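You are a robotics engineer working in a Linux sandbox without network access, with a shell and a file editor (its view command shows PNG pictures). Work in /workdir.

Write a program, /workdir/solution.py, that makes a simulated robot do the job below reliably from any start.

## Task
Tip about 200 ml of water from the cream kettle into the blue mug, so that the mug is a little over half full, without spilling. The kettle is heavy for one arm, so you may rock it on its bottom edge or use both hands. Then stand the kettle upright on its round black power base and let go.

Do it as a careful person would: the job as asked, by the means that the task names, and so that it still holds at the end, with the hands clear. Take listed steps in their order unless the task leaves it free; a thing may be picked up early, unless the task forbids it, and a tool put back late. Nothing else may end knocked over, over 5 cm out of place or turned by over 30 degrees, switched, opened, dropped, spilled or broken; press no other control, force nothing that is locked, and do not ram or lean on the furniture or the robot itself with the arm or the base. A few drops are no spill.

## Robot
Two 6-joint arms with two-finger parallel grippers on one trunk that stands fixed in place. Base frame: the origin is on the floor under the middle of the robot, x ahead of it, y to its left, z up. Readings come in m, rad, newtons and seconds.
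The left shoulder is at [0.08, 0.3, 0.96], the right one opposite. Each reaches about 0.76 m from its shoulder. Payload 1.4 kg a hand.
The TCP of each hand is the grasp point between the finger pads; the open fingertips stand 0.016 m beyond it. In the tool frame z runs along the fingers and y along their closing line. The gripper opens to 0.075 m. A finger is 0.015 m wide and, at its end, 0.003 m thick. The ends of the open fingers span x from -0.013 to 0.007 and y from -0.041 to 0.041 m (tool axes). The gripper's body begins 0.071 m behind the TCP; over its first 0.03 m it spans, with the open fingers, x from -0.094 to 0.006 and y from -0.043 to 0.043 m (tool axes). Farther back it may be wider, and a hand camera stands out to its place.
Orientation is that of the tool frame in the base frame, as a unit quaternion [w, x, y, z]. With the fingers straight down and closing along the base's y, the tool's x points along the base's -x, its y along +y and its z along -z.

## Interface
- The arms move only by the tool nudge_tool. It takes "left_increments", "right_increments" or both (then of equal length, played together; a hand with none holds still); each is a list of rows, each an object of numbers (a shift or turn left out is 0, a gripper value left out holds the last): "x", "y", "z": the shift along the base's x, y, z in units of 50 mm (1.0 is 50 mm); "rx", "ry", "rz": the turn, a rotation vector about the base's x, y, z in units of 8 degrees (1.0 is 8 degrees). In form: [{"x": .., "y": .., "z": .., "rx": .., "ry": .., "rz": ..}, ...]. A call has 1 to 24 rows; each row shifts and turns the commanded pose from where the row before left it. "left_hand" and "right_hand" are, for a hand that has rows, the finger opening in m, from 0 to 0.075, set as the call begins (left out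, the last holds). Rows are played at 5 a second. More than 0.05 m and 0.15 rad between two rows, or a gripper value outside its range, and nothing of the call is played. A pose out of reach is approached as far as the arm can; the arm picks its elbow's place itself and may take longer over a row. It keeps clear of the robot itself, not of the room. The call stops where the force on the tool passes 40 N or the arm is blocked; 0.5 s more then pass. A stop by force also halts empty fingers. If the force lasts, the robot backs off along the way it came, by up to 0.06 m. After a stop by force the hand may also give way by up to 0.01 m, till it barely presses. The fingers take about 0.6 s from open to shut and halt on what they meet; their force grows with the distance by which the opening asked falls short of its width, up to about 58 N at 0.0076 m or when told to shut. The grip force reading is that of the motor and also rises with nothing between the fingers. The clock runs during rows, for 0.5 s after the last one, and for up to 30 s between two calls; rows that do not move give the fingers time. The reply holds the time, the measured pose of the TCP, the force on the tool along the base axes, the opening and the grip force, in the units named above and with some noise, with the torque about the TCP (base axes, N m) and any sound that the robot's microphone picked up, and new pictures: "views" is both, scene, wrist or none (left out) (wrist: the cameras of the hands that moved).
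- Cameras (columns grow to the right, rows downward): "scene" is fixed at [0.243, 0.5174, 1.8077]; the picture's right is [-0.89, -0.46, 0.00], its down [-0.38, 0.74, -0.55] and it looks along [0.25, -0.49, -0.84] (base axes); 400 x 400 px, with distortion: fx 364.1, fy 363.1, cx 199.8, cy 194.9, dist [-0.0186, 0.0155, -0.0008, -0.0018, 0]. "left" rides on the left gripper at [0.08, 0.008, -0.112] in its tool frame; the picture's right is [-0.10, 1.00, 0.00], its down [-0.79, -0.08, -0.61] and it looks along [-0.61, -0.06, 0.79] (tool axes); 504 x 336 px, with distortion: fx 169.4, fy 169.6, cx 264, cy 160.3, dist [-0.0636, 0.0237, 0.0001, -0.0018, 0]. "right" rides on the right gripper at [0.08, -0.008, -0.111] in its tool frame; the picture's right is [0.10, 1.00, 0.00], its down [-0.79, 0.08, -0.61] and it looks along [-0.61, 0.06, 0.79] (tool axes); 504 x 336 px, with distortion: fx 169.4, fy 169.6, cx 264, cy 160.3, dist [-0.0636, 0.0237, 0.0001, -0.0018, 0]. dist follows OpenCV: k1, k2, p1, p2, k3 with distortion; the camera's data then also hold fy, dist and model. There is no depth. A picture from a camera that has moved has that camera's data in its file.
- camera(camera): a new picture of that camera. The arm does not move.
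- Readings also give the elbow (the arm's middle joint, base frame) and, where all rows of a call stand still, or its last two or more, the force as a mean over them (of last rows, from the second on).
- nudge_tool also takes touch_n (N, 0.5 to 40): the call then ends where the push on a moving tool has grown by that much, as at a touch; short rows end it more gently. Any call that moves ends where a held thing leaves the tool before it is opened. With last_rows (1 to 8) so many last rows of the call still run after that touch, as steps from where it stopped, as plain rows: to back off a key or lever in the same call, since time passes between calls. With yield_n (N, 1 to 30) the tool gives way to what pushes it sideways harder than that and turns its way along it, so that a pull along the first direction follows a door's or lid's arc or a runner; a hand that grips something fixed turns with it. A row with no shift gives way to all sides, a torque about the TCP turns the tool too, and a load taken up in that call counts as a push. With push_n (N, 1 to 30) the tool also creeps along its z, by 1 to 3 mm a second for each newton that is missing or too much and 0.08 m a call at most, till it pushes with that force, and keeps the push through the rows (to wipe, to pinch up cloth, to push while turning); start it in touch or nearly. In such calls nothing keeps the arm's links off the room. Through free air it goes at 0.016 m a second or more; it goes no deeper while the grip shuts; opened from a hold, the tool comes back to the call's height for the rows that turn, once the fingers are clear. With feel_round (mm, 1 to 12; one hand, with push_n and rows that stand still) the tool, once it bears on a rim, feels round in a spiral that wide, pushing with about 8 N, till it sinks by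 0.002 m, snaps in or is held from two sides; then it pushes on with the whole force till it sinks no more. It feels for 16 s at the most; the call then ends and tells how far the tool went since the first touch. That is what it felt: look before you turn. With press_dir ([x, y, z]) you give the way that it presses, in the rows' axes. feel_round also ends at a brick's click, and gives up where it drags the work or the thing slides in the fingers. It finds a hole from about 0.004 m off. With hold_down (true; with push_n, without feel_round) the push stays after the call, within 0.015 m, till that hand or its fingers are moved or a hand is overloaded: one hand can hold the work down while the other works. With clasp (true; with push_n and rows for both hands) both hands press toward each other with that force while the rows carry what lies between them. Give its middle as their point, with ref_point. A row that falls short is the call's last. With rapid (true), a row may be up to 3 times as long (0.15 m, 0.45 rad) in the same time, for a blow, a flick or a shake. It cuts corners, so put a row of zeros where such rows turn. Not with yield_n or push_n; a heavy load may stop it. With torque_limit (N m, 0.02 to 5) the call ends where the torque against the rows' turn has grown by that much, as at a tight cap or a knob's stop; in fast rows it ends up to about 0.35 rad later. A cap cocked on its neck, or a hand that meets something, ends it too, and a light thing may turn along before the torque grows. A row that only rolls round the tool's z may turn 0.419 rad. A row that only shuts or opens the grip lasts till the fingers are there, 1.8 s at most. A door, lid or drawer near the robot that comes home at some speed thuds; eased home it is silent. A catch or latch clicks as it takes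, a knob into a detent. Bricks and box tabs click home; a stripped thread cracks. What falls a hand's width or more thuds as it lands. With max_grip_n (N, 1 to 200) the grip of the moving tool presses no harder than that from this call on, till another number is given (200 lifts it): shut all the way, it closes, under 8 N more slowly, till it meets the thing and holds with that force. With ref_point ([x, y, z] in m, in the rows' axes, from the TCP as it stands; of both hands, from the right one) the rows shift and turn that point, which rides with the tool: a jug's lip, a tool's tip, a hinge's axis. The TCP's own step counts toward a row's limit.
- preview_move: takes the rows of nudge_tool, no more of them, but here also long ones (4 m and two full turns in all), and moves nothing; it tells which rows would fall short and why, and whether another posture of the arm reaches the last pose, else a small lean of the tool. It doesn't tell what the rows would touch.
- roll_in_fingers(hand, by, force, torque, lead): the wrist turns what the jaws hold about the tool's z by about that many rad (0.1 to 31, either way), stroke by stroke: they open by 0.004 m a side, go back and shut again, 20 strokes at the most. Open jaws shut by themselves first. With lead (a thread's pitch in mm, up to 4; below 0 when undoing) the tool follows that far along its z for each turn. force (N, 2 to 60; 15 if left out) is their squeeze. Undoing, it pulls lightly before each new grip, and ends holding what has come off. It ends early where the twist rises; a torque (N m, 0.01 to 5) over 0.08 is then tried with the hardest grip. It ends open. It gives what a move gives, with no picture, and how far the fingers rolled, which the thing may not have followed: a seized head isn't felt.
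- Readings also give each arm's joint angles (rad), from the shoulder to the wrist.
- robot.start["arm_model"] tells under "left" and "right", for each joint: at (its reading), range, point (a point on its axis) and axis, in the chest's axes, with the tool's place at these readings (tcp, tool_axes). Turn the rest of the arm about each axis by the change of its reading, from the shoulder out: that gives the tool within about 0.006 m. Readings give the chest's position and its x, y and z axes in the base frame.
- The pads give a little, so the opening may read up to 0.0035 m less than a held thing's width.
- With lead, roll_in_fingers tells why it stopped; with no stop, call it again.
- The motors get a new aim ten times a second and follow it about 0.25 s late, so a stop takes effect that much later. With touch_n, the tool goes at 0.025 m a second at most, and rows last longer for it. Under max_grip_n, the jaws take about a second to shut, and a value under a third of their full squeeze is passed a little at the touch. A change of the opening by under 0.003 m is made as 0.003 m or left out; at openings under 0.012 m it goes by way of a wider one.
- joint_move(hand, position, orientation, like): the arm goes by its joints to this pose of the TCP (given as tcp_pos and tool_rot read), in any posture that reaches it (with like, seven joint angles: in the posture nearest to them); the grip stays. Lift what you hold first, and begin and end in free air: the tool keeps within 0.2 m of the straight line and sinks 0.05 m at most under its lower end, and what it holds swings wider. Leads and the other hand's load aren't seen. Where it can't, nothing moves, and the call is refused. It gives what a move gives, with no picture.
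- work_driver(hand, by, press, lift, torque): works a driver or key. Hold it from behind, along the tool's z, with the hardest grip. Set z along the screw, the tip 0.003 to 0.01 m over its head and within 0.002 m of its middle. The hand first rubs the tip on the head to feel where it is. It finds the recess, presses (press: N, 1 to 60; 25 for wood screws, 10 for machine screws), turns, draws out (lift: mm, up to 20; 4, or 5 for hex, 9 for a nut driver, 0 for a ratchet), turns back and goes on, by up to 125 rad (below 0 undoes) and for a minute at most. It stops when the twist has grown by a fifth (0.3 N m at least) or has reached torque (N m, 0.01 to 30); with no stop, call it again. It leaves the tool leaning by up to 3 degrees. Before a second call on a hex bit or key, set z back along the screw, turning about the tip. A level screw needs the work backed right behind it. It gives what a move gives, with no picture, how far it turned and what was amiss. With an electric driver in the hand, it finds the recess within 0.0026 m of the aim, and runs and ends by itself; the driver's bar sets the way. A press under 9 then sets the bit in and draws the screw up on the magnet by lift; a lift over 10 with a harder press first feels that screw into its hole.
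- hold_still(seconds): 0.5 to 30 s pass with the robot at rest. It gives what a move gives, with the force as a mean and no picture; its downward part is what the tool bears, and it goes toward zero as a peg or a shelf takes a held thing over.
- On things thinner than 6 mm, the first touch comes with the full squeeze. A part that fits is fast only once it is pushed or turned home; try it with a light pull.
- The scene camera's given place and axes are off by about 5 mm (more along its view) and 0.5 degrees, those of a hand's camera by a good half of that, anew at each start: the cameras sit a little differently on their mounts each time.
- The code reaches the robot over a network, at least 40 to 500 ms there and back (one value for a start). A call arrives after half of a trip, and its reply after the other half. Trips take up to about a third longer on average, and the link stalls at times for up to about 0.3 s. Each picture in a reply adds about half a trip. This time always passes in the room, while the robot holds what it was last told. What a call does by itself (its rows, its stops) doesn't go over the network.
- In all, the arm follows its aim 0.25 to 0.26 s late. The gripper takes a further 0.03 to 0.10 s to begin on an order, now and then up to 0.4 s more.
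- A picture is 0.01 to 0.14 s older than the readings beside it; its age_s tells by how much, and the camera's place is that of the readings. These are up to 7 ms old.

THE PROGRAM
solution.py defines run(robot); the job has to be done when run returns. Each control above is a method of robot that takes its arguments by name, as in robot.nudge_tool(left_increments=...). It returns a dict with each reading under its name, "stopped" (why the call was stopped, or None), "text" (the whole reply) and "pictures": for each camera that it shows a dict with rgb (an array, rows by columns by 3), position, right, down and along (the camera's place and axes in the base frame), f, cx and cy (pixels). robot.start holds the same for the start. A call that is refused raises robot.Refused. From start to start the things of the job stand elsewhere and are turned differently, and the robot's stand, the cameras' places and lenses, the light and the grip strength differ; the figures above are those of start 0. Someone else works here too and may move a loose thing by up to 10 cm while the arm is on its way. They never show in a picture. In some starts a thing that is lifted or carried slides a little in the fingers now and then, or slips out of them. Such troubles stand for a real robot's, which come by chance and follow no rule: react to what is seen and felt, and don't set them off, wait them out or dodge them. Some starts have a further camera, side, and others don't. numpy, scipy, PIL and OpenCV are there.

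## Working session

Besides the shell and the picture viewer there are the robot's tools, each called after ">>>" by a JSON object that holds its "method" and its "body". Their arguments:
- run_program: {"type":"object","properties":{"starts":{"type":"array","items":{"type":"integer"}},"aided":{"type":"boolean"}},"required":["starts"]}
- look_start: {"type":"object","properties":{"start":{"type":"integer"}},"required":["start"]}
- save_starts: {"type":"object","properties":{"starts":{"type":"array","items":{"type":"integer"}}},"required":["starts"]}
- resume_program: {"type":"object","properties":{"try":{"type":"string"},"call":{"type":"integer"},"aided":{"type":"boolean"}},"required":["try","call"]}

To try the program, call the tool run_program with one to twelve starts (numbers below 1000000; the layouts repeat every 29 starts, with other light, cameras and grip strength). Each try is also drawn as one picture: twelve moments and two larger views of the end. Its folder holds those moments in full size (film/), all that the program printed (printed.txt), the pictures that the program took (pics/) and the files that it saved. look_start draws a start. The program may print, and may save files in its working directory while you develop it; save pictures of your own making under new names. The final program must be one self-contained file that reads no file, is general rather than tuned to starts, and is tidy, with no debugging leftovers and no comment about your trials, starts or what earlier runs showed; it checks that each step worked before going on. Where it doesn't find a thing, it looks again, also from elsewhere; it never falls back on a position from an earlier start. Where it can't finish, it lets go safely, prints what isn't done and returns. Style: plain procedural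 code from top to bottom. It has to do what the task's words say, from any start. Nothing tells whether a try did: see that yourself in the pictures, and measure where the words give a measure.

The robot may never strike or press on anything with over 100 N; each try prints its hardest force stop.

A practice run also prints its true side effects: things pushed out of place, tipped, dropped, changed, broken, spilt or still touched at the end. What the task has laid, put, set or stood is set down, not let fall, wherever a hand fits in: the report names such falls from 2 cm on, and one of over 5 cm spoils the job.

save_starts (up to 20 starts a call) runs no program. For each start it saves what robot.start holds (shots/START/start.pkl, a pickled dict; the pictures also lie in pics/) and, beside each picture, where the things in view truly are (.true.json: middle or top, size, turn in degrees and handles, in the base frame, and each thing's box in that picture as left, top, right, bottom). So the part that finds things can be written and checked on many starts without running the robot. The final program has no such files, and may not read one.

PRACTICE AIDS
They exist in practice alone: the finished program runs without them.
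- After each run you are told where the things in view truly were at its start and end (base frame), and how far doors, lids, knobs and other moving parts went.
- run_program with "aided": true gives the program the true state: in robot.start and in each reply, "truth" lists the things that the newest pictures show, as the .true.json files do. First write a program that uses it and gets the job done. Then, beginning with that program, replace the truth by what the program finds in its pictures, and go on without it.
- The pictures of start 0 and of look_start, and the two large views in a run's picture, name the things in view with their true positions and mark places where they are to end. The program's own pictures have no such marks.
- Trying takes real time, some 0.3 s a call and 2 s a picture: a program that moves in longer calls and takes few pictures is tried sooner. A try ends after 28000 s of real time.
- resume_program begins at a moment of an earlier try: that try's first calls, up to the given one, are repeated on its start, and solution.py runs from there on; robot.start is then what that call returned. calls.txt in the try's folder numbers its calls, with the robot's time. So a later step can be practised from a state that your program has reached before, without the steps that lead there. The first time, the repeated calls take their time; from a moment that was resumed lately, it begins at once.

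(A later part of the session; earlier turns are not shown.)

```bash
cd /workdir; for r in 027_start6 028_start6 031_start6 032_start6 035_start6 052_start10 056_start2; do echo "== $r"; grep -v "^  fit" runs/$r/printed.txt | tail -7 | cut -c1-190; done; ls dev; sed -n '/^def run/,$p' runs/052_start10/solution.py | tail -25
```

```text
== 027_start6
top1.25 moved [-39 -51 12] e [0 -0 0] 57 45.0 [0.645, 0.086, 1.017] 0.0224 [-5.5, 0.5, -4.7] [0 0 0]
   q [0.0 0.0 0.0 0.0 0.0 0.0]
back moved [39 51 -12] e [1 1 -1] 41 49.0 [0.672, 0.118, 1.018] 0.0224 [-7.2, -0.2, -1.3] [0 -3 1]
The left arm was stopped: stopped in row 14 (left hand): the arm was blocked; the commanded pose is now the measured one
top1.4 moved [-43 -54 14] e [0 -0 0] 58 45.0 [0.641, 0.084, 1.019] 0.0228 [-7.5, 1.0, -6.1] [0 0 0]
   q [0.0 0.0 0.0 0.0 0.0 0.0]
back moved [44 55 -14] e [2 1 -1] 41 50.0 [0.673, 0.118, 1.018] 0.0224 [-10.1, 0.5, -2.0] [-1 -4 1]
== 028_start6
    clock: 135.9 left_tcp_pos: [0.6741, 0.1085, 1.0973] left_tool_rot: [0.678, 0.573, 0.461, -0.005] left_force: [-8.4, 2.4, -5.1] left_mean force: [1.05,
back moved [28 34 -10] e [0 -13 -18] 40 44.0 [0.659, 0.106, 1.002] 0.022 [-9.1, 0.6, -4.9] [1 11 18]
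The left arm was stopped: stopped in row 21 (left hand): the arm was blocked; the commanded pose is now the measured one
1.15 0.03 {'push_n': 5, 'press_dir': [0, 0, 1]} moved [0 -38 11] e [0 -0 -0] 47 33.0 [0.651, 0.089, 1.004] 0.022 [-1.6, 0.5, -15.8] [0 0 0]
    clock: 146.4 left_tcp_pos: [0.7025, 0.1044, 1.0987] left_tool_rot: [0.62, 0.575, 0.532, -0.053] left_force: [-1.6, 0.5, -15.8] left_mean force: [-21.2
The left arm was stopped: stopped in row 23 (left hand): the arm was blocked; the commanded pose is now the measured one
back moved [16 38 -8] e [0 0 0] 38 54.0 [0.687, 0.099, 1.002] 0.0216 [-4.6, 0.5, -1.1] [0 0 0]
== 031_start6
call 25
spare -0.01897840483459734
The left arm was stopped: stopped in row 9 (left hand): the force on the tool passed its limit at 40 N (the readings are from after the stop); the commanded pose is now the measured one
hop lag=0 e=[-0 0 0] r=[0 0 -0] tilt=53.4 mid=[0.763 0.174 1.032] true=[0.767, 0.176, 1.018] t53 low=0.864 w=22.0 F=[-10 1 -3]
call 27
The left arm was stopped: stopped in row 10 (left hand): the arm was blocked; the commanded pose is now the measured one
zero lag=0 e=[0 -0 0] r=[-0 0 0] tilt=68.4 mid=[0.469 0.177 1.035] true=[0.487, 0.173, 1.022] t66 low=0.875 w=22.0 F=[1 -0 -11]
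== 032_start6
rocked lag=32 e=[2 1 -3] r=[-0 -4 0] tilt=23.8 mid=[0.761 0.115 1.011] true=[0.757, 0.116, 1.005] t23 low=0.872 w=22.0 F=[7 -6 -3]
spare [47 45 43 41 39 41 46 56 68 82 96 108 119 127 140 151 160 165 167 167]
The left arm was stopped: stopped in row 20 (left hand): the arm was blocked; the commanded pose is now the measured one
hop lag=0 e=[0 -0 0] r=[0 0 0] tilt=52.2 mid=[0.490 0.190 1.011] true=[0.502, 0.186, 1.002] t53 low=0.845 w=22.0 F=[1 -2 -11]
call 28
== 035_start6
[160, 0, 20] 0 moved [160 -1 2] lag 98 [-29 9 93] None
[5, 0, 3] 6 moved [13 0 -17] lag 119 [-37 8 112] None
[5, 0, 3] 6 moved [19 1 -93] lag 215 [-51 8 209] stopped in row 2 (left hand): the arm was blocked; the commanded pose is now the measured one
== 052_start10
The left arm was stopped: stopped in row 11 (left hand): the arm was blocked; the commanded pose is now the measured
sh3 q[-24.4 54.6 58.2 -23.1 -18.9 -9.6] #76 t175 e[0 0 0] r[0 0 0] w23.2 lag0 F[-14 4 -2]
[-23.1 54.3 56.7 -28.6 -14.0 -10.2] [ 0.705 -0.027  1.071]
== 056_start2
mug True True [-5 1]
handle #87 t182 e[1 1 -3] r[-2 2 1] w25.9 lag4 F[-4 2 0] K[0.771 0.085] y-137 t0 B[0.772 0.090] y-46
rocked #90 t185 e[1 5 -9] r[0 1 0] w24.6 lag67 F[-12 1 -5] K[0.789 0.096] y-138 t6 B[0.773 0.089] y-45
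    true [42.4 6.5 1.0] true-held [13 -14 10][-1.2 -3.0 0.0] toe [21 -7 9] toe on base [85 -4 -2]
walked #92 t190 e[13 12 -14] r[2 -1 3] w24.6 lag52 F[-0 -0 -8] K[0.721 0.084] y-159 t17 B[0.773 0.089] y-45
    true [20.5 17.1 1.7] true-held [17 -7 10][-1.2 -3.0 0.6] toe [25 -1 7] toe on base [-3 17 -2]
The left arm was stopped: stopped in row 22 (left hand): the arm was blocked; the commanded pose is now the measured
cal.py
cal2.py
cal3.py
common.py
crop.py
e0.py
e1.py
e10.py
e11.py
e12.py
e13.py
e14.py
e15.py
e16.py
e17.py
e18.py
e19.py
e2.py
e20.py
e21.py
e22.py
e23.py
e24.py
e25.py
e26.py
e27.py
e28.py
e29.py
e3.py
e30.py
e31.py
e32.py
e33.py
e4.py
e5.py
e6.py
e7.py
e8.py
e9.py
ekf.py
feas.py
fits.py
fr.py
fr2.py
fr3.py
kin.py
lag.py
lag2.py
lag3.py
last.sh
level.py
lib.py
looks.py
looks2.py
lv.py
lv2.py
lv3.py
m.py
map.py
mk.sh
mont.py
ov.py
plan.py
plan2.py
rect.py
rect2.py
rep.py
shots.py
srch.py
srch2.py
stiff.py
stiff2.py
stiff3.py
stiff4.py
t1.py
t2.py
t3.py
t4.py
t5.py
t6.py
t7.py
t8.py
t9.py
tab.py
vis.py
watch.py
def run(robot):
    robot = begin(robot); side = state['arm']
    origin, axes = kettle_pose()
    toe, spout, shares = origin + axes @ TOE, state["kettle"][2], np.r_[eased(7), 1]
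    def rock(): carry(robot, side, [kettle_with(TOE, toe, spout, 8 * DEG * share) for share in shares], RESTING * shares)
    rock()
    aside = unit(bearing(toe - SHOULDER[side]) + np.pi / 2)
    low = joints_for(side, *hand_on(*kettle_with(TOE, toe, spout, 8 * DEG)))[0]
    n = np.arange(1, 24)
    for name, d in (('sh3', [0, -3, 0, 3, 0, 0]), ('sh6', [0, -6, 0, 6, 0, 0]), ('sh9', [0, -9, 0, 9, 0, 0]), ('sh13', [0, -13, 0, 13, 0, 0])):
        P = [kettle_with(state['grasp'][0], pose_for(side, low + np.array(d) * DEG * s)[0], spout, 8 * DEG) for s in np.interp(n, [4, 9, 13, 18], [0, 1, 1, 0])]
        ok = carry(robot, side, P, np.interp(n, [0, 4, 18, 22], [RESTING, 1, 1, RESTING]))
        q = read_joints(side); r = state['reply']; qc = q - give(side, q, np.r_[r['left_force'], r['left_moment']])
        DEBUG_SAY(robot, side, f'{name} q{fmt(q / DEG)}')
        if not ok: print(fmt(qc / DEG), pose_for(side, qc)[0]); break

RESUMED = (74, b'\x80\x04\x95ia\x00\x00\x00\x00\x00\x00}\x94(\x8c\x05fixed\x94]\x94(\x8c\x05scene\x94\x8c\x04side\x94e\x8c\x06errors\x94\x8c\x16numpy._core.multiarray\x94\x8c\x0c_reconstruct\x94\x93\x94\x8c\x05numpy\x94\x8c\x07ndarray\x94\x93\x94K\x00\x85\x94C\x01b\x94\x87\x94R\x94(K\x01K0\x85\x94h\t\x8c\x05dtype\x94\x93\x94\x8c\x02f8\x94\x89\x88\x87\x94R\x94(K\x03\x8c\x01<\x94NNNJ\xff\xff\xff\xffJ\xff\xff\xff\xffK\x00t\x94b\x89B\x80\x01\x00\x00<r\xc9O\x8d\xcf\x92\xbf"6:\x06+\xa4\x80?\x9dRi\rp\x11\x8b\xbf|t\x9a\xd6\x86\xc0\x81\xbf\x9a\xed\x87\xa9\xda\xf5\xad?\xe4\x83\x10\x9f\xe2\xb38\xbf\xad\x10\xd8Y\x82\xbeS\xbfg7\xbfB\r\x04P\xbfDE\xb1\x9d\xba\x9ca?}\x987M\x03aa\xbf\xc2\xb3\xa6\xd3#\xae@?$E9m\x92\x02\x81?\x00\x00\x00\x00\x00\x00\x00\x00\x00\x00\x00\x00\x00\x00\x00\x00\x00\x00\x00\x00\x00\x00\x00\x00\x00\x00\x00\x00\x00\x00\x00\x00\x00\x00\x00\x00\x00\x00\x00\x00\x00\x00\x00\x00\x00\x00\x00\x00\r\xfb\xe8#\xe4\xccA\xbf\xca-\xe6e\x86k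;? \x0bz^\xfa"\n?\xcb\xfcO\x8b\t\xfb%?,_\xab<i\x86*?.::@\xec<9?\x00\x00\x00\x00\x00\x00\x00\x00\x00\x00\x00\x00\x00\x00\x00\x00\x00\x00\x00\x00\x00\x00\x00\x00\x00\x00\x00\x00\x00\x00\x00\x00\x00\x00\x00\x00\x00\x00\x00\x00\x00\x00\x00\x00\x00\x00\x00\x00K\xd4w\xc3\'\xe7v\xbf\x0ev\xbf\x08\xd8\r@?\xd1\xeb\xf6\xb0\xfd\x13\\\xbfE.{\r\x96Ql\xbf@<\xafF\xe0\xdej\xbf`\':}41j\xbf\x00\x00\x00\x00\x00\x00\x00\x00\x00\x00\x00\x00\x00\x00\x00\x00\x00\x00\x00\x00\x00\x00\x00\x00\x00\x00\x00\x00\x00\x00\x00\x00\x00\x00\x00\x00\x00\x00\x00\x00\x00\x00\x00\x00\x00\x00\x00\x00\x00\x00\x00\x00\x00\x00\x00\x00\x00\x00\x00\x00\x00\x00\x00\x00\x00\x00\x00\x00\x00\x00\x00\x00\x00\x00\x00\x00\x00\x00\x00\x00\x00\x00\x00\x00\x00\x00\x00\x00\x00\x00\x00\x00\x00\x00\x00\x00\x94t\x94b\x8c\x05doubt\x94h\x08h\x0bK\x00\x85\x94h\r\x87\x94R\x94(K\x01K0K0\x86\x94h\x15\x89B\x00H\x00\x00w\xb7C\xd9i\x16\x0f?*\xfb\xf0s\x84ut>\x97}\xbdIk\x02\xca>\xbb\xeeW\x8aA,\xda\xbe\x0c\xf1\xd1\xf7\xf6\x7f\x05\xbf\xcb\xeex\xed\xcfe\xef>\xf0\x12\x97\x1e\xa5\x99\xc1>\xaa\x1d\x9d\x07j\xe0\xba> X,\xd0\xe6\xe2\xb6>\xe1\x15\xe0\xa3\x86\x9d\x8c\xbe*\xdaj\xb7\x8d\xe1\x8b>\xfb\x01h\x1c\xa6\xe4V>\x00\x00\x00\x00\x00\x00\x00\x00\x00\x00\x00\x00\x00\x00\x00\x00\x00\x00\x00\x00\x00\x00\x00\x00\x00\x00\x00\x00\x00\x00\x00\x00\x00\x00\x00\x00\x00\x00\x00\x00\x00\x00\x00\x00\x00\x00\x00\x00\x00\x00\x00\x00\x00\x00\x00\x00\x00\x00\x00\x00\x00\x00\x00\x00\x00\x00\x00\x00\x00\x00\x00\x00\x00\x00\x00\x00\x00\x00\x00\x00\x00\x00\x00\x00\x00\x00\x00\x00\x00\x00\x00\x00\x00\x00\x00\x00\x00\x00\x00\x00\x00\x00\x00\x00\x00\x00\x00\x00\x00\x00\x00\x00\x00\x00\x00\x00\x00\x00\x00\x00\x00\x00\x00\x00\x00\x00\x00\x00\x00\x00\x00\x00\x00\x00\x00\x00\x00\x00\x00\x00\x00\x00\x00\x00>\xc3\xe1\xe6\xaeR\xd7>R\x88\x97m\x8e9\xe6\xbe\xafR5\xc8\x03\xa5\xf5\xbe\xb0\xcb\x9c\x12\xc0H\xdc\xbe\x84\xf1\xeb\xd9b\x0f\xda\xbe\x96J\x19\xe7\xe8\xab\xcc>\x00\x00\x00\x00\x00\x00\x00\x00\x00\x00\x00\x00\x00\x00\x00\x00\x00\x00\x00\x00\x00\x00\x00\x00\x00\x00\x00\x00\x00\x00\x00\x00\x00\x00\x00\x00\x00\x00\x00\x00\x00\x00\x00\x00\x00\x00\x00\x00\x00\x00\x00\x00\x00\x00\x00\x00\x00\x00\x00\x00\x00\x00\x00\x00\x00\x00\x00\x00\x00\x00\x00\x00\x00\x00\x00\x00\x00\x00\x00\x00\x00\x00\x00\x00\x00\x00\x00\x00\x00\x00\x00\x00\x00\x00\x00\x00*\xfb\xf0s\x84ut>w$om\x02@#?\xdf\xe2\x82\xfbe\xa6/\xbf\x1ch\xd4\xf7\x97\xe9\x1b?\xea9\xd3\x86\x88F\xde>\x9a\xcb\x19iPC\xba>\x9a\xcb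%\xdd\x96\xe5\xcb>\xc4d\x95\xac\xb0\x07\xb4\xbe\x8cQ\x8d;\x11\xf1\xa7\xbe\x0c\x9c\x86b\x88\xd9z>\xe5\x08\x92\xa5\x9c\xda\x94>.|\x14Lw\x99\x8e>\x00\x00\x00\x00\x00\x00\x00\x00\x00\x00\x00\x00\x00\x00\x00\x00\x00\x00\x00\x00\x00\x00\x00\x00\x00\x00\x00\x00\x00\x00\x00\x00\x00\x00\x00\x00\x00\x00\x00\x00\x00\x00\x00\x00\x00\x00\x00\x00\x00\x00\x00\x00\x00\x00\x00\x00\x00\x00\x00\x00\x00\x00\x00\x00\x00\x00\x00\x00\x00\x00\x00\x00\x00\x00\x00\x00\x00\x00\x00\x00\x00\x00\x00\x00\x00\x00\x00\x00\x00\x00\x00\x00\x00\x00\x00\x00\x00\x00\x00\x00\x00\x00\x00\x00\x00\x00\x00\x00\x00\x00\x00\x00\x00\x00\x00\x00\x00\x00\x00\x00\x00\x00\x00\x00\x00\x00\x00\x00\x00\x00\x00\x00\x00\x00\x00\x00\x00\x00\x00\x00\x00\x00\x00\x00$\xea\x10\xfb\xb5-\xdc>\xd4\xbb\xdag\'s\xcc>/F[\t|\x9b\xd7>\xae#^\x1d\x8ca\xcf>\x187\xdfB\xa26\xdf\xbe\x9a\xf0\xf5n\xadH\xd2>\x00\x00\x00\x00\x00\x00\x00\x00\x00\x00\x00\x00\x00\x00\x00\x00\x00\x00\x00\x00\x00\x00\x00\x00\x00\x00\x00\x00\x00\x00\x00\x00\x00\x00\x00\x00\x00\x00\x00\x00\x00\x00\x00\x00\x00\x00\x00\x00\x00\x00\x00\x00\x00\x00\x00\x00\x00\x00\x00\x00\x00\x00\x00\x00\x00\x00\x00\x00\x00\x00\x00\x00\x00\x00\x00\x00\x00\x00\x00\x00\x00\x00\x00\x00\x00\x00\x00\x00\x00\x00\x00\x00\x00\x00\x00\x00\x97}\xbdIk\x02\xca>\xdf\xe2\x82\xfbe\xa6/\xbf,\xc1vI\xeaI@?F\xd6\xfe\xadJg6\xbf\x8a\x9c\xc5^\xb8\xa3\xf1\xbe\xca\xe7\xcc\x15\xdd\xda\xe8>\x8f\xe1\x8eQ\x02\xc6\xbc>.]\x14<\xd5\x9a\xb3>@\x01BUEh\xa5>\x80Tr\xd4\xb0Vo\xbe\x14\x9c.\x04\x1b\xf1\xb1>\xa1.\xd1\xdb\xd3(\xc0\xbe\x00\x00\x00\x00\x00\x00\x00\x00\x00\x00\x00\x00\x00\x00\x00\x00\x00\x00\x00\x00\x00\x00\x00\x00\x00\x00\x00\x00\x00\x00\x00\x00\x00\x00\x00\x00\x00\x00\x00\x00\x00\x00\x00\x00\x00\x00\x00\x00\x00\x00\x00\x00\x00\x00\x00\x00\x00\x00\x00\x00\x00\x00\x00\x00\x00\x00\x00\x00\x00\x00\x00\x00\x00\x00\x00\x00\x00\x00\x00\x00\x00\x00\x00\x00\x00\x00\x00\x00\x00\x00\x00\x00\x00\x00\x00\x00\x00\x00\x00\x00\x00\x00\x00\x00\x00\x00\x00\x00\x00\x00\x00\x00\x00\x00\x00\x00\x00\x00\x00\x00\x00\x00\x00\x00\x00\x00\x00\x00\x00\x00\x00\x00\x00\x00\x00\x00\x00\x00\x00\x00\x00\x00\x00\x00\x0c3Z\xb1_z\xc8\xbeJ\x90\n\x81\xfd\xea\xaf\xbe\xe4r\x9aL%\'\xca\xbe\x9c\xcd\x8a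]\xfc4\xc7\xbeN"\xfd\xf6;\x9f\xd3>O>\xe3u\xe2\xb0\xb8\xbe\x00\x00\x00\x00\x00\x00\x00\x00\x00\x00\x00\x00\x00\x00\x00\x00\x00\x00\x00\x00\x00\x00\x00\x00\x00\x00\x00\x00\x00\x00\x00\x00\x00\x00\x00\x00\x00\x00\x00\x00\x00\x00\x00\x00\x00\x00\x00\x00\x00\x00\x00\x00\x00\x00\x00\x00\x00\x00\x00\x00\x00\x00\x00\x00\x00\x00\x00\x00\x00\x00\x00\x00\x00\x00\x00\x00\x00\x00\x00\x00\x00\x00\x00\x00\x00\x00\x00\x00\x00\x00\x00\x00\x00\x00\x00\x00\xbb\xeeW\x8aA,\xda\xbe\x1ch\xd4\xf7\x97\xe9\x1b?F\xd6\xfe\xadJg6\xbf\x02\xd7\xab\xee\xd3\xf67?\x86\x9b\x0e\xbc\xe1D\xef>|\x91\xd5\x16\xbb\xef\xf2\xbe\xf8\xf6@\xa2G\xad\xf5\xbeZ]B\xceH\x94\xbc>JTc\\\xe5Y\xb6>S\x95\x0fmA+\x89\xbe\xc6p\'\xafB\xf5\xc8\xbe\xe4\xf7:\x10\x9c\x11\xc0>\x00\x00\x00\x00\x00\x00\x00\x00\x00\x00\x00\x00\x00\x00\x00\x00\x00\x00\x00\x00\x00\x00\x00\x00\x00\x00\x00\x00\x00\x00\x00\x00\x00\x00\x00\x00\x00\x00\x00\x00\x00\x00\x00\x00\x00\x00\x00\x00\x00\x00\x00\x00\x00\x00\x00\x00\x00\x00\x00\x00\x00\x00\x00\x00\x00\x00\x00\x00\x00\x00\x00\x00\x00\x00\x00\x00\x00\x00\x00\x00\x00\x00\x00\x00\x00\x00\x00\x00\x00\x00\x00\x00\x00\x00\x00\x00\x00\x00\x00\x00\x00\x00\x00\x00\x00\x00\x00\x00\x00\x00\x00\x00\x00\x00\x00\x00\x00\x00\x00\x00\x00\x00\x00\x00\x00\x00\x00\x00\x00\x00\x00\x00\x00\x00\x00\x00\x00\x00\x00\x00\x00\x00\x00\x002<\\\xe9\xde\xdb\xe3\xbe\xcc_\x80\x9enu\xd8\xbe\xbb\xf0h\x16<<\xda\xbe\x9c\xa6\xaa\xe6Q\x0c\xcf\xbe\xd5\x92u0R\xf9\xe0>\xaeC\to1\x83\xdc\xbe\x00\x00\x00\x00\x00\x00\x00\x00\x00\x00\x00\x00\x00\x00\x00\x00\x00\x00\x00\x00\x00\x00\x00\x00\x00\x00\x00\x00\x00\x00\x00\x00\x00\x00\x00\x00\x00\x00\x00\x00\x00\x00\x00\x00\x00\x00\x00\x00\x00\x00\x00\x00\x00\x00\x00\x00\x00\x00\x00\x00\x00\x00\x00\x00\x00\x00\x00\x00\x00\x00\x00\x00\x00\x00\x00\x00\x00\x00\x00\x00\x00\x00\x00\x00\x00\x00\x00\x00\x00\x00\x00\x00\x00\x00\x00\x00\x0c\xf1\xd1\xf7\xf6\x7f\x05\xbf\xea9\xd3\x86\x88F\xde>\x8a\x9c\xc5^\xb8\xa3\xf1\xbe\x86\x9b\x0e\xbc\xe1D\xef>\x8dv\xf7\x7f\x0f1\x1a?4\xcbz\x04!\xc2\x00\xbf\xcd\x1c\x1b\x1c\xe4\xc4\xd4\xbe\x00L\xebl\x8f\xbe\xef\xbe\n\xb1U\xc4YP\xe5\xbe6s\xbf\x94\x92\x02\xbc>\x8aJ\x15\x9bNy\xa2\xbe>w\x9dM\xdf\x1c\x8d>\x00\x00\x00\x00\x00\x00\x00\x00\x00\x00\x00\x00\x00\x00\x00\x00\x00\x00\x00\x00\x00\x00\x00\x00\x00\x00\x00\x00\x00\x00\x00\x00\x00\x00\x00\x00\x00\x00\x00\x00\x00\x00\x00\x00\x00\x00\x00\x00\x00\x00\x00\x00\x00\x00\x00\x00\x00\x00\x00\x00\x00\x00\x00\x00\x00\x00\x00\x00\x00\x00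\x00\x00\x00\x00\x00\x00\x00\x00\x00\x00\x00\x00\x00\x00\x00\x00\x00\x00\x00\x00\x00\x00\x00\x00\x00\x00\x00\x00\x00\x00\x00\x00\x00\x00\x00\x00\x00\x00\x00\x00\x00\x00\x00\x00\x00\x00\x00\x00\x00\x00\x00\x00\x00\x00\x00\x00\x00\x00\x00\x00\x00\x00\x00\x00\x00\x00\x00\x00\x00\x00\x00\x00\x00\x00\x8c0\xcc\x13.E\x80>\x10t\xbe8\xdc$\xb8\xbe\xc2\xe2\xa8g\x07\xbd\xdb\xbe\x82Z\xf7M\x0f)\xc5>\xe1\x86\xecZf\xcd\xb9>\xb4{\xbe\xd2\xd9\xa2\xaa\xbe\x00\x00\x00\x00\x00\x00\x00\x00\x00\x00\x00\x00\x00\x00\x00\x00\x00\x00\x00\x00\x00\x00\x00\x00\x00\x00\x00\x00\x00\x00\x00\x00\x00\x00\x00\x00\x00\x00\x00\x00\x00\x00\x00\x00\x00\x00\x00\x00\x00\x00\x00\x00\x00\x00\x00\x00\x00\x00\x00\x00\x00\x00\x00\x00\x00\x00\x00\x00\x00\x00\x00\x00\x00\x00\x00\x00\x00\x00\x00\x00\x00\x00\x00\x00\x00\x00\x00\x00\x00\x00\x00\x00\x00\x00\x00\x00\xcb\xeex\xed\xcfe\xef>\x9a\xcb\x19iPC\xba>\xca\xe7\xcc\x15\xdd\xda\xe8>|\x91\xd5\x16\xbb\xef\xf2\xbe4\xcbz\x04!\xc2\x00\xbf\xeas*\xb5!\x8a\x10?%)^O"\x89\xbe>\xfe\x84\x93\xd7\xfaF\xee>\x7fO\x94g;\x0b\xf1\xbe8\xce\x95\xb3\xcd?\xc6\xbe\xc3\x18\xf8M\x1b3\x9b>\xd3\x15\xf28\xcc\xd7\x98\xbe\x00\x00\x00\x00\x00\x00\x00\x00\x00\x00\x00\x00\x00\x00\x00\x00\x00\x00\x00\x00\x00\x00\x00\x00\x00\x00\x00\x00\x00\x00\x00\x00\x00\x00\x00\x00\x00\x00\x00\x00\x00\x00\x00\x00\x00\x00\x00\x00\x00\x00\x00\x00\x00\x00\x00\x00\x00\x00\x00\x00\x00\x00\x00\x00\x00\x00\x00\x00\x00\x00\x00\x00\x00\x00\x00\x00\x00\x00\x00\x00\x00\x00\x00\x00\x00\x00\x00\x00\x00\x00\x00\x00\x00\x00\x00\x00\x00\x00\x00\x00\x00\x00\x00\x00\x00\x00\x00\x00\x00\x00\x00\x00\x0< truncated 61202 characters >00\x00\x00\x00\x00\x00\x00\x00\x00\x00\x00\x00\x00\x00\x00\x00\x00\x00\x00\x00\x00\x00\x00\x00\x00\x00\x00\x00\x00\x00\x00\x00\x00\x00\x00\x00\x00\x00\x00\x00\x00\x00\x00\x00\x00\x00\x00\x00\x00\x00\x00\x00\x00\x00\x00\x00\x00\x00\x00\x00\x00\x00\x00\x00\x00\x00\x00\x00\x00\x00\x00\x00\x00\x00\x00\x00\x00\x00\x00\x00\x00\x00\x00\x00\x00\x00\x00\x00\x00\x00\x00\x00\x00\x00\x00\x00\x00\x00\x00\x00\x00\x00\x00\x00\x00\x00\x00\x00\x00\x00\x00\x00\x00\x00\x00\x00\x00\x00\x00\x00\x00\x00\x00\x00\x00\x00\x00\x00\x00\x00\x00\x00\x00\x00\x00\x00\x00\x00\x00\x00\x00\x00\x00\x00\x00\x00\x00\x00\x00\x00\x00\x00\x00\x00\x00\x00\x00\x00\x00\x00\x00\x00\x00\x00\x00\x00\x00\x00\x00\x00\x00\x00\x00\x00\x00\x00\x00\x00\x00\x00\x00\x00\x00\x00\x00\x00\x00\x00\x00\x00\x00\x00\x00\x00\x00\x00\x00\x00\x00\x00\x00\x00\x00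\x00\x00\x00\x00\x00\x00\x00\x00\x00\x00\x00\x00\x00\x00\x00\x00\x00\x00\x00\x00\x00\x00\x00\x00\x00\x00\x00\x00\x00\x00\x00\x00\x00\x00\x00\x00\x00\x00\x00\x00\x00\x00\x00\x00\x00\x00\x00\x00\x00\x00\x00\x00\x00\x00\x00\x00\x00\x00\x00\x00\x00\x00\x00\x00\x00\x00\x00\x00\x00\x00\x00\x00\x00\x00\x00\x00\x00\x00\x00\x00\x00\x00\x00\x00\x00\x00\x00\x00\x00\x00\x00\x00\x00\x00\x00\x00\x00\x00\x00\x00\x00\x00\x00\x00\x00\x00\x00\x00\x00\x00\x00\x00\x00\x00\x00\x00\x00\x00\x00\x00\x00\x00\x00\x00\x00\x00\x00\x00\x00\x00\x00\x00\x00\x00\x00\x00\x00\x00\x00\x00\x00\x00\x00\x00\x00\x00\x00\x00\x00\x00\x00\x00\x00\x00\x00\x00\x00\x00\x00\x00\x00\x00\x00\x00\x00\x00\x00\x00\x00\x00\x00\x00\x00\x00\x00\x00\x00\x00\x00-C\x1c\xeb\xe26\x1a?\x94t\x94b\x8c\x04left\x94}\x94(\x8c\x03way\x94h\x08h\x0bK\x00\x85\x94h\r\x87\x94R\x94(K\x01K\x06\x85\x94h\x15\x89C0\x00\x00\x00\x00\x00\x00\xf0\xbf\x00\x00\x00\x00\x00\x00\xf0?\x00\x00\x00\x00\x00\x00\xf0\xbf\xe2\xfe\xff\xff\xff\xff\xef?\x00\x00\x00\x00\x00\x00\xf0?~0\x98\xbd\r]\xe0\xbf\x94t\x94b\x8c\x06joints\x94h\x08h\x0bK\x00\x85\x94h\r\x87\x94R\x94(K\x01K\x06\x85\x94h\x15\x89C07F\x7fa\x1a\x05\xde\xbf\xa1\xf1=\x8d\xb9b\xee?\xb1\x12\xd0\x88\xf5\x92\xf2?\xe0\x17\xcf{\x8e\xb6\xe3\xbf\xfa\xa6iR\x92\xfb\xd3\xbf/\xfb\xad\xe9\xac\xd8\x96\xbf\x94t\x94b\x8c\x04told\x94h\x08h\x0bK\x00\x85\x94h\r\x87\x94R\x94(K\x01K\x03\x85\x94h\x15\x89C\x18w\xf8D\x8a\x80}\xe5?lQf\xf5v\xf2\xb1\xbf[\xcf\xa5o\x1b \xf0?\x94t\x94bh\x08h\x0bK\x00\x85\x94h\r\x87\x94R\x94(K\x01K\x03K\x03\x86\x94h\x15\x89CH\xf8\x85\xdc\xd1\xb7u\xa8?\xa3\x98\x08,^\x7f\xe6?\xc4-\x0f\x0b\x85\xb4\xe6?\x90U\xa5\x97\x81r\xaa\xbf\x913\xf3^\x9f\xc1\xe6?P\xb0l\x16\xdco\xe6\xbf<\x18\xb3\x96\xb2\xeb\xef\xbf\xf2\xcd\x9d^\xc3\xd7i\xbf\xce\x8f\xe1\xc6u\xfe\xb1?\x94t\x94b\x86\x94u\x8c\x05right\x94}\x94(h#h\x08h\x0bK\x00\x85\x94h\r\x87\x94R\x94(K\x01K\x06\x85\x94h\x15\x89C0\x00\x00\x00\x00\x00\x00\xf0\xbf\x00\x00\x00\x00\x00\x00\xf0\xbf\x00\x00\x00\x00\x00\x00\xf0?\x00\x00\x00\x00\x00\x00\xf0\xbfypQ\xd3A\xa1\xeb\xbf\xd0\xbf$\xd0\x86$\xe9?\x94t\x94bh*h\x08h\x0bK\x00\x85\x94h\r\x87\x94R\x94(K\x01K\x06\x85\x94h\x15\x89C0\xf4[\x8aA5\x8c\xe3\xbf\x0c\xe5\xc2\xc7\x1c[\xd6\xbf+(\xa5\x9eOR\xfa?\x05I`\x16\xe2\\\xf2?\xd4\'*J\xfa\x03\xa5\xbc\xb5\x9b\x9f\x98+\xc2\xaa<\x94t\x94bh1h\x08h\x0bK\x00\x85\x94h\r\x87\x94R\x94(K\x01K\x03\x85\x94h\x15\x89C\x18\xab.\x95DK\x07\xd2?\x82\xdbAn\xd3B\xdd\xbf2\x11\x08\xa2<\xf1\xf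1?\x94t\x94bh\x08h\x0bK\x00\x85\x94h\r\x87\x94R\x94(K\x01K\x03K\x03\x86\x94h\x15\x89CHx\xb3\x90\xc6\x0f\xa9\xe3\xbf`\xb6Kuk\xa1\xe2?[-\x91\x92P\n\xe1?"9\xeb\xd9\x19\x1d\xdc?og\xd1wp\x04\xea?A!\x97eMt\xd8\xbf\xea(\x99\x0b"\xf9\xe4\xbf#6u\xed;uK\xbf\xe5\xfe"\xbb.+\xe8\xbf\x94t\x94b\x86\x94u\x8c\x06kettle\x94h\x08h\x0bK\x00\x85\x94h\r\x87\x94R\x94(K\x01K\x05\x85\x94h\x15\x89C(\xe7-\xc7\xab\xd4c\xe8?^\xba\xe8p\x12\x99\x84?\xc6T\x8b\x0c\x81\xb9\xe7?\xa3\x92\xe1\xeeE\xe3W?\xfa,\xe4\x96\xf4\x84[?\x94t\x94b\x8c\x03mug\x94h\x08h\x0bK\x00\x85\x94h\r\x87\x94R\x94(K\x01K\x03\x85\x94h\x15\x89C\x18\xfd\x94\n\xf8\x17\xb7\xdc?\xfdf\x99\xc4(\x90\xb7?\xce\xc0\x96\xdc\x8e?\xf1\xbf\x94t\x94b\x8c\x03arm\x94h!\x8c\x05grasp\x94h\x08h\x0bK\x00\x85\x94h\r\x87\x94R\x94(K\x01K\x03\x85\x94h\x15\x89C\x18\xac\x07\xf6\xfd<\xc4\xbe\xbf\xab\x93"\xea\x19;E\xbf\x14\\P\x0cw\x15\xc2?\x94t\x94bh\x08h\x0bK\x00\x85\x94h\r\x87\x94R\x94(K\x01K\x03K\x03\x86\x94h\x15\x89CH\xa6(\xf1\xb9\xe5L\xa0\xbf\xda\xbe\xd27\x8d\xcc\xef?\x0b\x1a|\xefGv\xbb?\x9dtO\x95/\xa6\xb9\xbf\x81L\xf4>y\x86\xba?\rm\x9d%v\xaa\xef\xbf\x92\xc3*\xeb\x9a\xd2\xef\xbf]\xa0\xcd\xe6\x14\xa2\xa5\xbf8\xc0>\x12\xc3\xa4\xb8?\x94t\x94b\x86\x94\x8c\x05reply\x94}\x94(\x8c\x07stopped\x94N\x8c\x04text\x94Xa\x03\x00\x00clock: 169.6\nleft_tcp_pos: [0.6724, -0.0665, 1.0143]\nleft_tool_rot: [0.677, 0.239, 0.634, -0.287]\nleft_force: [-3.7, 2.6, 0.8]\nleft_mean force: [-3.8, 2.64, 0.33]\nleft_moment: [-0.54, 0.17, 0.09]\nleft_grip_width: 0.0251\nleft_gripper_force: 53.3\nleft_joint angles: [0.468, 0.955, 0.0, 1.154, -0.623, 1.276, 0.065]\nleft_elbow: [0.2699, 0.1938, 1.112]\nright_tcp_pos: [0.2814, -0.4563, 1.1205]\nright_tool_rot: [0.33, 0.286, 0.894, -0.105]\nright_force: [0.6, 0.0, 0.5]\nright_mean force: [0.15, -0.18, 0.47]\nright_moment: [0.02, 0.01, -0.02]\nright_grip_width: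 0.075\nright_gripper_force: 0.1\nright_joint angles: [-0.614, -0.353, 0.0, 1.649, 1.138, 1.573, 0.003]\nright_elbow: [0.0021, -0.259, 1.208]\nleft joints allow a turn about the tool\'s z of: [1.92, -1.92]\nchest position: [0.0001, 0.0001, 0.9599]\nchest axes: [[1.0, 0.0, 0.0], [0.0, 1.0, -0.0001], [0.0, 0.0001, 1.0]]\x94\x8c\x05clock\x94G@e333333\x8c\x0cleft_tcp_pos\x94]\x94(G?\xe5\x84M\x01:\x92\xa3G\xbf\xb1\x06$\xdd/\x1a\xa0G?\xf0:\x92\xa3\x05S&e\x8c\rleft_tool_rot\x94]\x94(G?\xe5\xa9\xfb\xe7l\x8bDG?\xce\x97\x8dO\xdf;dG?\xe4I\xba^5?}G\xbf\xd2^5?|\xed\x91e\x8c\nleft_force\x94]\x94(G\xc0\r\x99\x99\x99\x99\x99\x9aG@\x04\xcc\xcc\xcc\xcc\xcc\xcdG?\xe9\x99\x99\x99\x99\x99\x9ae\x8c\x0fleft_mean force\x94]\x94(G\xc0\x0effffffG@\x05\x1e\xb8Q\xeb\x85\x1fG?\xd5\x1e\xb8Q\xeb\x85\x1fe\x8c\x0bleft_moment\x94]\x94(G\xbf\xe1G\xae\x14z\xe1HG?\xc5\xc2\x8f\\(\xf5\xc3G?\xb7\n=p\xa3\xd7\ne\x8c\x0fleft_grip_width\x94G?\x99\xb3\xd0|\x84\xb5\xdd\x8c\x12left_gripper_force\x94G@J\xa6fffff\x8c\x11left_joint angles\x94]\x94(G?\xdd\xf3\xb6E\xa1\xca\xc1G?\xee\x8f\\(\xf5\xc2\x8fG\x00\x00\x00\x00\x00\x00\x00\x00G?\xf2v\xc8\xb49X\x10G\xbf\xe3\xef\x9d\xb2-\x0eVG?\xf4j~\xf9\xdb"\xd1G?\xb0\xa3\xd7\n=p\xa4e\x8c\nleft_elbow\x94]\x94(G?\xd1F\n\xa6L/\x83G?\xc8\xcep:\xfb~\x91G?\xf1\xca\xc0\x83\x12n\x98e\x8c\rright_tcp_pos\x94]\x94(G?\xd2\x02u%F\n\xa6G\xbf\xdd4\x04\xeaJ\x8c\x15G?\xf1\xed\x91hr\xb0!e\x8c\x0eright_tool_rot\x94]\x94(G?\xd5\x1e\xb8Q\xeb\x85\x1fG?\xd2M\xd2\xf1\xa9\xfb\xe7G?\xec\x9b\xa5\xe3S\xf7\xcfG\xbf\xba\xe1G\xae\x14z\xe1e\x8c\x0bright_force\x94]\x94(G?\xe3333333G\x00\x00\x00\x00\x00\x00\x00\x00G?\xe0\x00\x00\x00\x00\x00\x00e\x8c\x10right_mean force\x94]\x94(G?\xc3333333G\xbf\xc7\n=p\xa3\xd7\nG?\xde\x14z\xe1G\xae\x14e\x8c\x0cright_moment\x94]\x94(G?\x94z\xe1G\xae\x14{G?\x84z\xe1G\xae\x14{G\xbf\x94z\xe1G\xae\x14{e\x8c\x10right_grip_width\x94G?\xb3333333\x8c\x13right_gripper_force\x94G?\xb9\x99\x99\x99\x99\x99\x9a\x8c\x12right_joint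 angles\x94]\x94(G\xbf\xe3\xa5\xe3S\xf7\xce\xd9G\xbf\xd6\x97\x8dO\xdf;dG\x00\x00\x00\x00\x00\x00\x00\x00G?\xfabM\xd2\xf1\xa9\xfcG?\xf25?|\xed\x91hG?\xf9+\x02\x0cI\xba^G?h\x93t\xbcj~\xfae\x8c\x0bright_elbow\x94]\x94(G?a4\x04\xeaJ\x8c\x15G\xbf\xd0\x93t\xbcj~\xfaG?\xf3S\xf7\xce\xd9\x16\x87e\x8c.left joints allow a turn about the tool\'s z of\x94]\x94(G?\xfe\xb8Q\xeb\x85\x1e\xb8G\xbf\xfe\xb8Q\xeb\x85\x1e\xb8e\x8c\x0echest position\x94]\x94(G?\x1a6\xe2\xeb\x1cC-G?\x1a6\xe2\xeb\x1cC-G?\xee\xb7\x804m\xc5\xd6e\x8c\nchest axes\x94]\x94(]\x94(G?\xf0\x00\x00\x00\x00\x00\x00G\x00\x00\x00\x00\x00\x00\x00\x00G\x00\x00\x00\x00\x00\x00\x00\x00e]\x94(G\x00\x00\x00\x00\x00\x00\x00\x00G?\xf0\x00\x00\x00\x00\x00\x00G\xbf\x1a6\xe2\xeb\x1cC-e]\x94(G\x00\x00\x00\x00\x00\x00\x00\x00G?\x1a6\xe2\xeb\x1cC-G?\xf0\x00\x00\x00\x00\x00\x00ee\x8c\x05truth\x94]\x94(}\x94(\x8c\x04name\x94\x8c\x06kettle\x94\x8c\x06centre\x94]\x94(G?\xe7\x85\x1e\xb8Q\xeb\x85G\xbf\x82n\x97\x8dO\xdf;G?\xef+\x02\x0cI\xba^e\x8c\x04size\x94]\x94(G?\xcc\x081&\xe9x\xd5G?\xc3\xf7\xce\xd9\x16\x87+G?\xc9\x16\x87+\x02\x0cJe\x8c\x03yaw\x94G\xc0a \x00\x00\x00\x00\x00\x8c\x04tilt\x94K\x00\x8c\nfoot_top_z\x94]\x94(G?\xec\x00\x00\x00\x00\x00\x00G?\xf1+\x02\x0cI\xba^e\x8c\x07handles\x94]\x94]\x94(G?\xe5O\xdf;dZ\x1dG\xbf\xb2n\x97\x8dO\xdf;G?\xef\xa5\xe3S\xf7\xce\xd9eau}\x94(h\xa9\x8c\x03mug\x94h\xab]\x94(G?\xdc\xac\x081&\xe9yG?\xb49X\x10bM\xd3G?\xed\x06$\xdd/\x1a\xa0eh\xad]\x94(G?\xbd\xb2-\x0eV\x04\x19G?\xb3\xf7\xce\xd9\x16\x87+G?\xb8Q\xeb\x85\x1e\xb8Reh\xafG\xc0N\x80\x00\x00\x00\x00\x00h\xb0K\x00h\xb1]\x94(G?\xeb\x85\x1e\xb8Q\xeb\x85G?\xee\x8f\\(\xf5\xc2\x8feh\xb3]\x94]\x94(G?\xdeV\x04\x18\x93t\xbcG?\xa0bM\xd2\xf1\xa9\xfcG?\xedG\xae\x14z\xe1Heau}\x94(h\xa9\x8c\x0bkettle base\x94h\xab]\x94(G?\xe8Q\xeb\x85\x1e\xb8RG?\x91hr\xb0 \xc4\x9cG?\xeb\xe7l\x8bC\x95\x81eh\xad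]\x94(G?\xc6\xe9x\xd4\xfd\xf3\xb6G?\xc6\xe9x\xd4\xfd\xf3\xb6G?\x97\x8dO\xdf;dZeh\xafG\xc0V\x80\x00\x00\x00\x00\x00h\xb0K\x00h\xb1]\x94(G?\xeb\x85\x1e\xb8Q\xeb\x85G?\xecA\x897K\xc6\xa8eu}\x94(h\xa9\x8c\nkettle lid\x94h\xab]\x94(G?\xe8(\xf5\xc2\x8f\\)G?\x82n\x97\x8dO\xdf;G?\xf1333333eh\xb3]\x94]\x94(G?\xe8\x8bC\x95\x81\x06%G?\x94z\xe1G\xae\x14{G?\xf1\x95\x81\x06$\xdd/ea\x8c\x05moves\x94\x8c\x05turns\x94\x8c\x04axis\x94]\x94(G?\xe5\xc2\x8f\\(\xf5\xc3G\xbf\xe7\xae\x14z\xe1G\xaeG\x00\x00\x00\x00\x00\x00\x00\x00e\x8c\x05pivot\x94]\x94(G?\xe6\xc8\xb49X\x10bG\xbf\x9e\xb8Q\xeb\x85\x1e\xb8G?\xf1333333e\x8c\x03now\x94G\x80\x00\x00\x00\x00\x00\x00\x00\x8c\tshut_open\x94]\x94(G\x00\x00\x00\x00\x00\x00\x00\x00G@T\x80\x00\x00\x00\x00\x00eu}\x94(h\xa9\x8c\rmetronome rod\x94h\xab]\x94(G?\xe4\x83\x12n\x97\x8dPG\xbf\xcd\x91hr\xb0 \xc5G?\xef\xae\x14z\xe1G\xaeeh\xc7\x8c\x05turns\x94h\xc9]\x94(G?\xf0\x00\x00\x00\x00\x00\x00G\x00\x00\x00\x00\x00\x00\x00\x00G\x00\x00\x00\x00\x00\x00\x00\x00eh\xcb]\x94(G?\xe4\x8bC\x95\x81\x06%G\xbf\xcdp\xa3\xd7\n=qG?\xec\xcc\xcc\xcc\xcc\xcc\xcdeh\xcdG?\xe0\x00\x00\x00\x00\x00\x00h\xce]\x94(G\xc0>\x00\x00\x00\x00\x00\x00G@>\x00\x00\x00\x00\x00\x00eu}\x94(h\xa9\x8c\rkettle switch\x94h\xab]\x94(G?\xe4\xdd/\x1a\x9f\xbewG?\xa7\x8dO\xdf;dZG?\xec\xbcj~\xf9\xdb#eh\xb3]\x94]\x94(G?\xe4\xb49X\x10bNG?\xa8\x93t\xbcj~\xfaG?\xec\xdd/\x1a\x9f\xbeweah\xc7\x8c\x05turns\x94h\xc9]\x94(G\xbf\xd3333333G\xbf\xeeffffffG\xbf\x84z\xe1G\xae\x14{eh\xcb]\x94(G?\xe6\x0cI\xba^5?G?\xa1hr\xb0 \xc4\x9cG?\xec\xbcj~\xf9\xdb#eh\xcdG\x00\x00\x00\x00\x00\x00\x00\x00h\xce]\x94(G\x00\x00\x00\x00\x00\x00\x00\x00G@,\x00\x00\x00\x00\x00\x00eu}\x94(h\xa9\x8c\x12metronome run knob\x94h\xab]\x94(G?\xe3\xe7l\x8bC\x95\x81G\xbf\xc9\x99\x99\x99\x99\x99\x9aG?\xec\xac\x081&\xe9yeh\xb3]\x94]\x94(G?\xe3\xe7l\x8bC\x95\x81G\xbf\xc9\x99\x99\x99\x99\x99\x9aG?\xec\xb49X\x10bNeah\xc7\x8c\x05turns\x94h\xc9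]\x94(G\x00\x00\x00\x00\x00\x00\x00\x00G\x00\x00\x00\x00\x00\x00\x00\x00G\xbf\xf0\x00\x00\x00\x00\x00\x00eh\xcb]\x94(G?\xe3\xe7l\x8bC\x95\x81G\xbf\xc9\x99\x99\x99\x99\x99\x9aG?\xecz\xe1G\xae\x14{eh\xcdG\x00\x00\x00\x00\x00\x00\x00\x00h\xce]\x94(G\x00\x00\x00\x00\x00\x00\x00\x00G@V\x80\x00\x00\x00\x00\x00eu}\x94(h\xa9\x8c\tmetronome\x94h\xab]\x94(G?\xe5\xb2-\x0eV\x04\x19G\xbf\xcdp\xa3\xd7\n=qG?\xee\xe1G\xae\x14z\xe1eh\xad]\x94(G?\xbc(\xf5\xc2\x8f\\)G?\xc3\xd7\n=p\xa3\xd7G?\xca\xe1G\xae\x14z\xe1eh\xafG\xc0V\x80\x00\x00\x00\x00\x00h\xb0K\x00h\xb1]\x94(G?\xeb\x85\x1e\xb8Q\xeb\x85G?\xf1\x1e\xb8Q\xeb\x85\x1feu}\x94(h\xa9\x8c\x14metronome tempo knob\x94h\xab]\x94(G?\xe3\xe7l\x8bC\x95\x81G\xbf\xd0\xa3\xd7\n=p\xa4G?\xec\xac\x081&\xe9yeh\xb3]\x94]\x94(G?\xe3\xe7l\x8bC\x95\x81G\xbf\xd0\xa3\xd7\n=p\xa4G?\xec\xb49X\x10bNeah\xc7\x8c\x05turns\x94h\xc9]\x94(G\x00\x00\x00\x00\x00\x00\x00\x00G\x00\x00\x00\x00\x00\x00\x00\x00G\xbf\xf0\x00\x00\x00\x00\x00\x00eh\xcb]\x94(G?\xe3\xe7l\x8bC\x95\x81G\xbf\xd0\xa3\xd7\n=p\xa4G?\xecz\xe1G\xae\x14{eh\xcdG@`\xe0\x00\x00\x00\x00\x00h\xce]\x94(G\x00\x00\x00\x00\x00\x00\x00\x00G@p\xe0\x00\x00\x00\x00\x00eu}\x94(h\xa9\x8c\x0fcleaning sponge\x94h\xab]\x94(G?\xe1\xeb\x85\x1e\xb8Q\xecG?\xb4z\xe1G\xae\x14{G?\xec\x00\x00\x00\x00\x00\x00e\x8c\x07corners\x94]\x94(]\x94(G?\xe0\xa3\xd7\n=p\xa4G?\xba\xe1G\xae\x14z\xe1G?\xec9X\x10bM\xd3e]\x94(G?\xe0\xa3\xd7\n=p\xa4G?\xac(\xf5\xc2\x8f\\)G?\xec9X\x10bM\xd3e]\x94(G?\xe3333333G?\xac(\xf5\xc2\x8f\\)G?\xec\x18\x93t\xbcj\x7fe]\x94(G?\xe3333333G?\xba\xe1G\xae\x14z\xe1G?\xec\x18\x93t\xbcj\x7fee\x8c\x05top_z\x94G?\xecz\xe1G\xae\x14{u}\x94(h\xa9\x8c\rukulele a peg\x94h\xab]\x94(G?\xd7+\x02\x0cI\xba^G\xbf\xe0\xdd/\x1a\x9f\xbewG?\xec\xbcj~\xf9\xdb#eh\xb3]\x94]\x94(G?\xd7\x1a\x9f\xbev\xc8\xb4G\xbf\xe0\xdd/\x1a\x9f\xbewG?\xec\xbcj~\xf9\xdb#eah\xc7\x8c\x05turns\x94h\xc9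]\x94(G\xbf\xf0\x00\x00\x00\x00\x00\x00G?\x9e\xb8Q\xeb\x85\x1e\xb8G\x00\x00\x00\x00\x00\x00\x00\x00eh\xcb]\x94(G?\xd8\xe5`A\x897LG\xbf\xe0\xe5`A\x897LG?\xec\xbcj~\xf9\xdb#eh\xcdG\x00\x00\x00\x00\x00\x00\x00\x00h\xce]\x94(G\xc0f\x80\x00\x00\x00\x00\x00G@f\x80\x00\x00\x00\x00\x00eu}\x94(h\xa9\x8c\x10ukulele a string\x94h\xab]\x94(G?\xd97K\xc6\xa7\xef\x9eG\xbf\xd4\xed\x91hr\xb0!G?\xed\xba^5?|\xeeeh\xb3]\x94]\x94(G?\xd9G\xae\x14z\xe1HG\xbf\xce\xb8Q\xeb\x85\x1e\xb8G?\xed\xc2\x8f\\(\xf5\xc3eah\xc7\x8c\x06slides\x94h\xc9]\x94(G\x00\x00\x00\x00\x00\x00\x00\x00G\x00\x00\x00\x00\x00\x00\x00\x00G\xbf\xf0\x00\x00\x00\x00\x00\x00eh\xcdG\x80\x00\x00\x00\x00\x00\x00\x00h\xce]\x94(G\x00\x00\x00\x00\x00\x00\x00\x00G?h\x93t\xbcj~\xfaeu}\x94(h\xa9\x8c\x10ukulele e string\x94h\xab]\x94(G?\xd9\xeb\x85\x1e\xb8Q\xecG\xbf\xd4\xed\x91hr\xb0!G?\xed\xba^5?|\xeeeh\xb3]\x94]\x94(G?\xda\x1c\xac\x081&\xe9G\xbf\xce\xb8Q\xeb\x85\x1e\xb8G?\xed\xc2\x8f\\(\xf5\xc3eah\xc7\x8c\x06slides\x94h\xc9]\x94(G\x00\x00\x00\x00\x00\x00\x00\x00G\x00\x00\x00\x00\x00\x00\x00\x00G\xbf\xf0\x00\x00\x00\x00\x00\x00eh\xcdG\x80\x00\x00\x00\x00\x00\x00\x00h\xce]\x94(G\x00\x00\x00\x00\x00\x00\x00\x00G?h\x93t\xbcj~\xfaeu}\x94(h\xa9\x8c\rukulele e peg\x94h\xab]\x94(G?\xd7\n=p\xa3\xd7\nG\xbf\xe2\x04\x18\x93t\xbcjG?\xec\xbcj~\xf9\xdb#eh\xb3]\x94]\x94(G?\xd7\n=p\xa3\xd7\nG\xbf\xe2\x04\x18\x93t\xbcjG?\xec\xbcj~\xf9\xdb#eah\xc7\x8c\x05turns\x94h\xc9]\x94(G\xbf\xf0\x00\x00\x00\x00\x00\x00G?\x9e\xb8Q\xeb\x85\x1e\xb8G\x00\x00\x00\x00\x00\x00\x00\x00eh\xcb]\x94(G?\xd8\xd4\xfd\xf3\xb6E\xa2G\xbf\xe2\x0cI\xba^5?G?\xec\xbcj~\xf9\xdb#eh\xcdG\x00\x00\x00\x00\x00\x00\x00\x00h\xce]\x94(G\xc0f\x80\x00\x00\x00\x00\x00G@f\x80\x00\x00\x00\x00\x00eu}\x94(h\xa9\x8c\x0bbench tuner\x94h\xab]\x94(G?\xe1\xeb\x85\x1e\xb8Q\xecG\xbf\xd0\x00\x00\x00\x00\x00\x00G?\xeb\xd7\n=p\xa3\xd7eh\xad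]\x94(G?\xc0\xa3\xd7\n=p\xa4G?\xae\xb8Q\xeb\x85\x1e\xb8G?\x94z\xe1G\xae\x14{eh\xafG\xc0V\x80\x00\x00\x00\x00\x00h\xb0K\x00h\xb1]\x94(G?\xeb\x85\x1e\xb8Q\xeb\x85G?\xec(\xf5\xc2\x8f\\)eu}\x94(h\xa9\x8c\x10ukulele c string\x94h\xab]\x94(G?\xda\xb0 \xc4\x9b\xa5\xe3G\xbf\xd4\xfd\xf3\xb6E\xa1\xcbG?\xed\xba^5?|\xeeeh\xb3]\x94]\x94(G?\xda\xe1G\xae\x14z\xe1G\xbf\xce\xd9\x16\x87+\x02\x0cG?\xed\xc2\x8f\\(\xf5\xc3eah\xc7\x8c\x06slides\x94h\xc9]\x94(G\x00\x00\x00\x00\x00\x00\x00\x00G\x00\x00\x00\x00\x00\x00\x00\x00G\xbf\xf0\x00\x00\x00\x00\x00\x00eh\xcdG\x80\x00\x00\x00\x00\x00\x00\x00h\xce]\x94(G\x00\x00\x00\x00\x00\x00\x00\x00G?h\x93t\xbcj~\xfaeueuu.')
```

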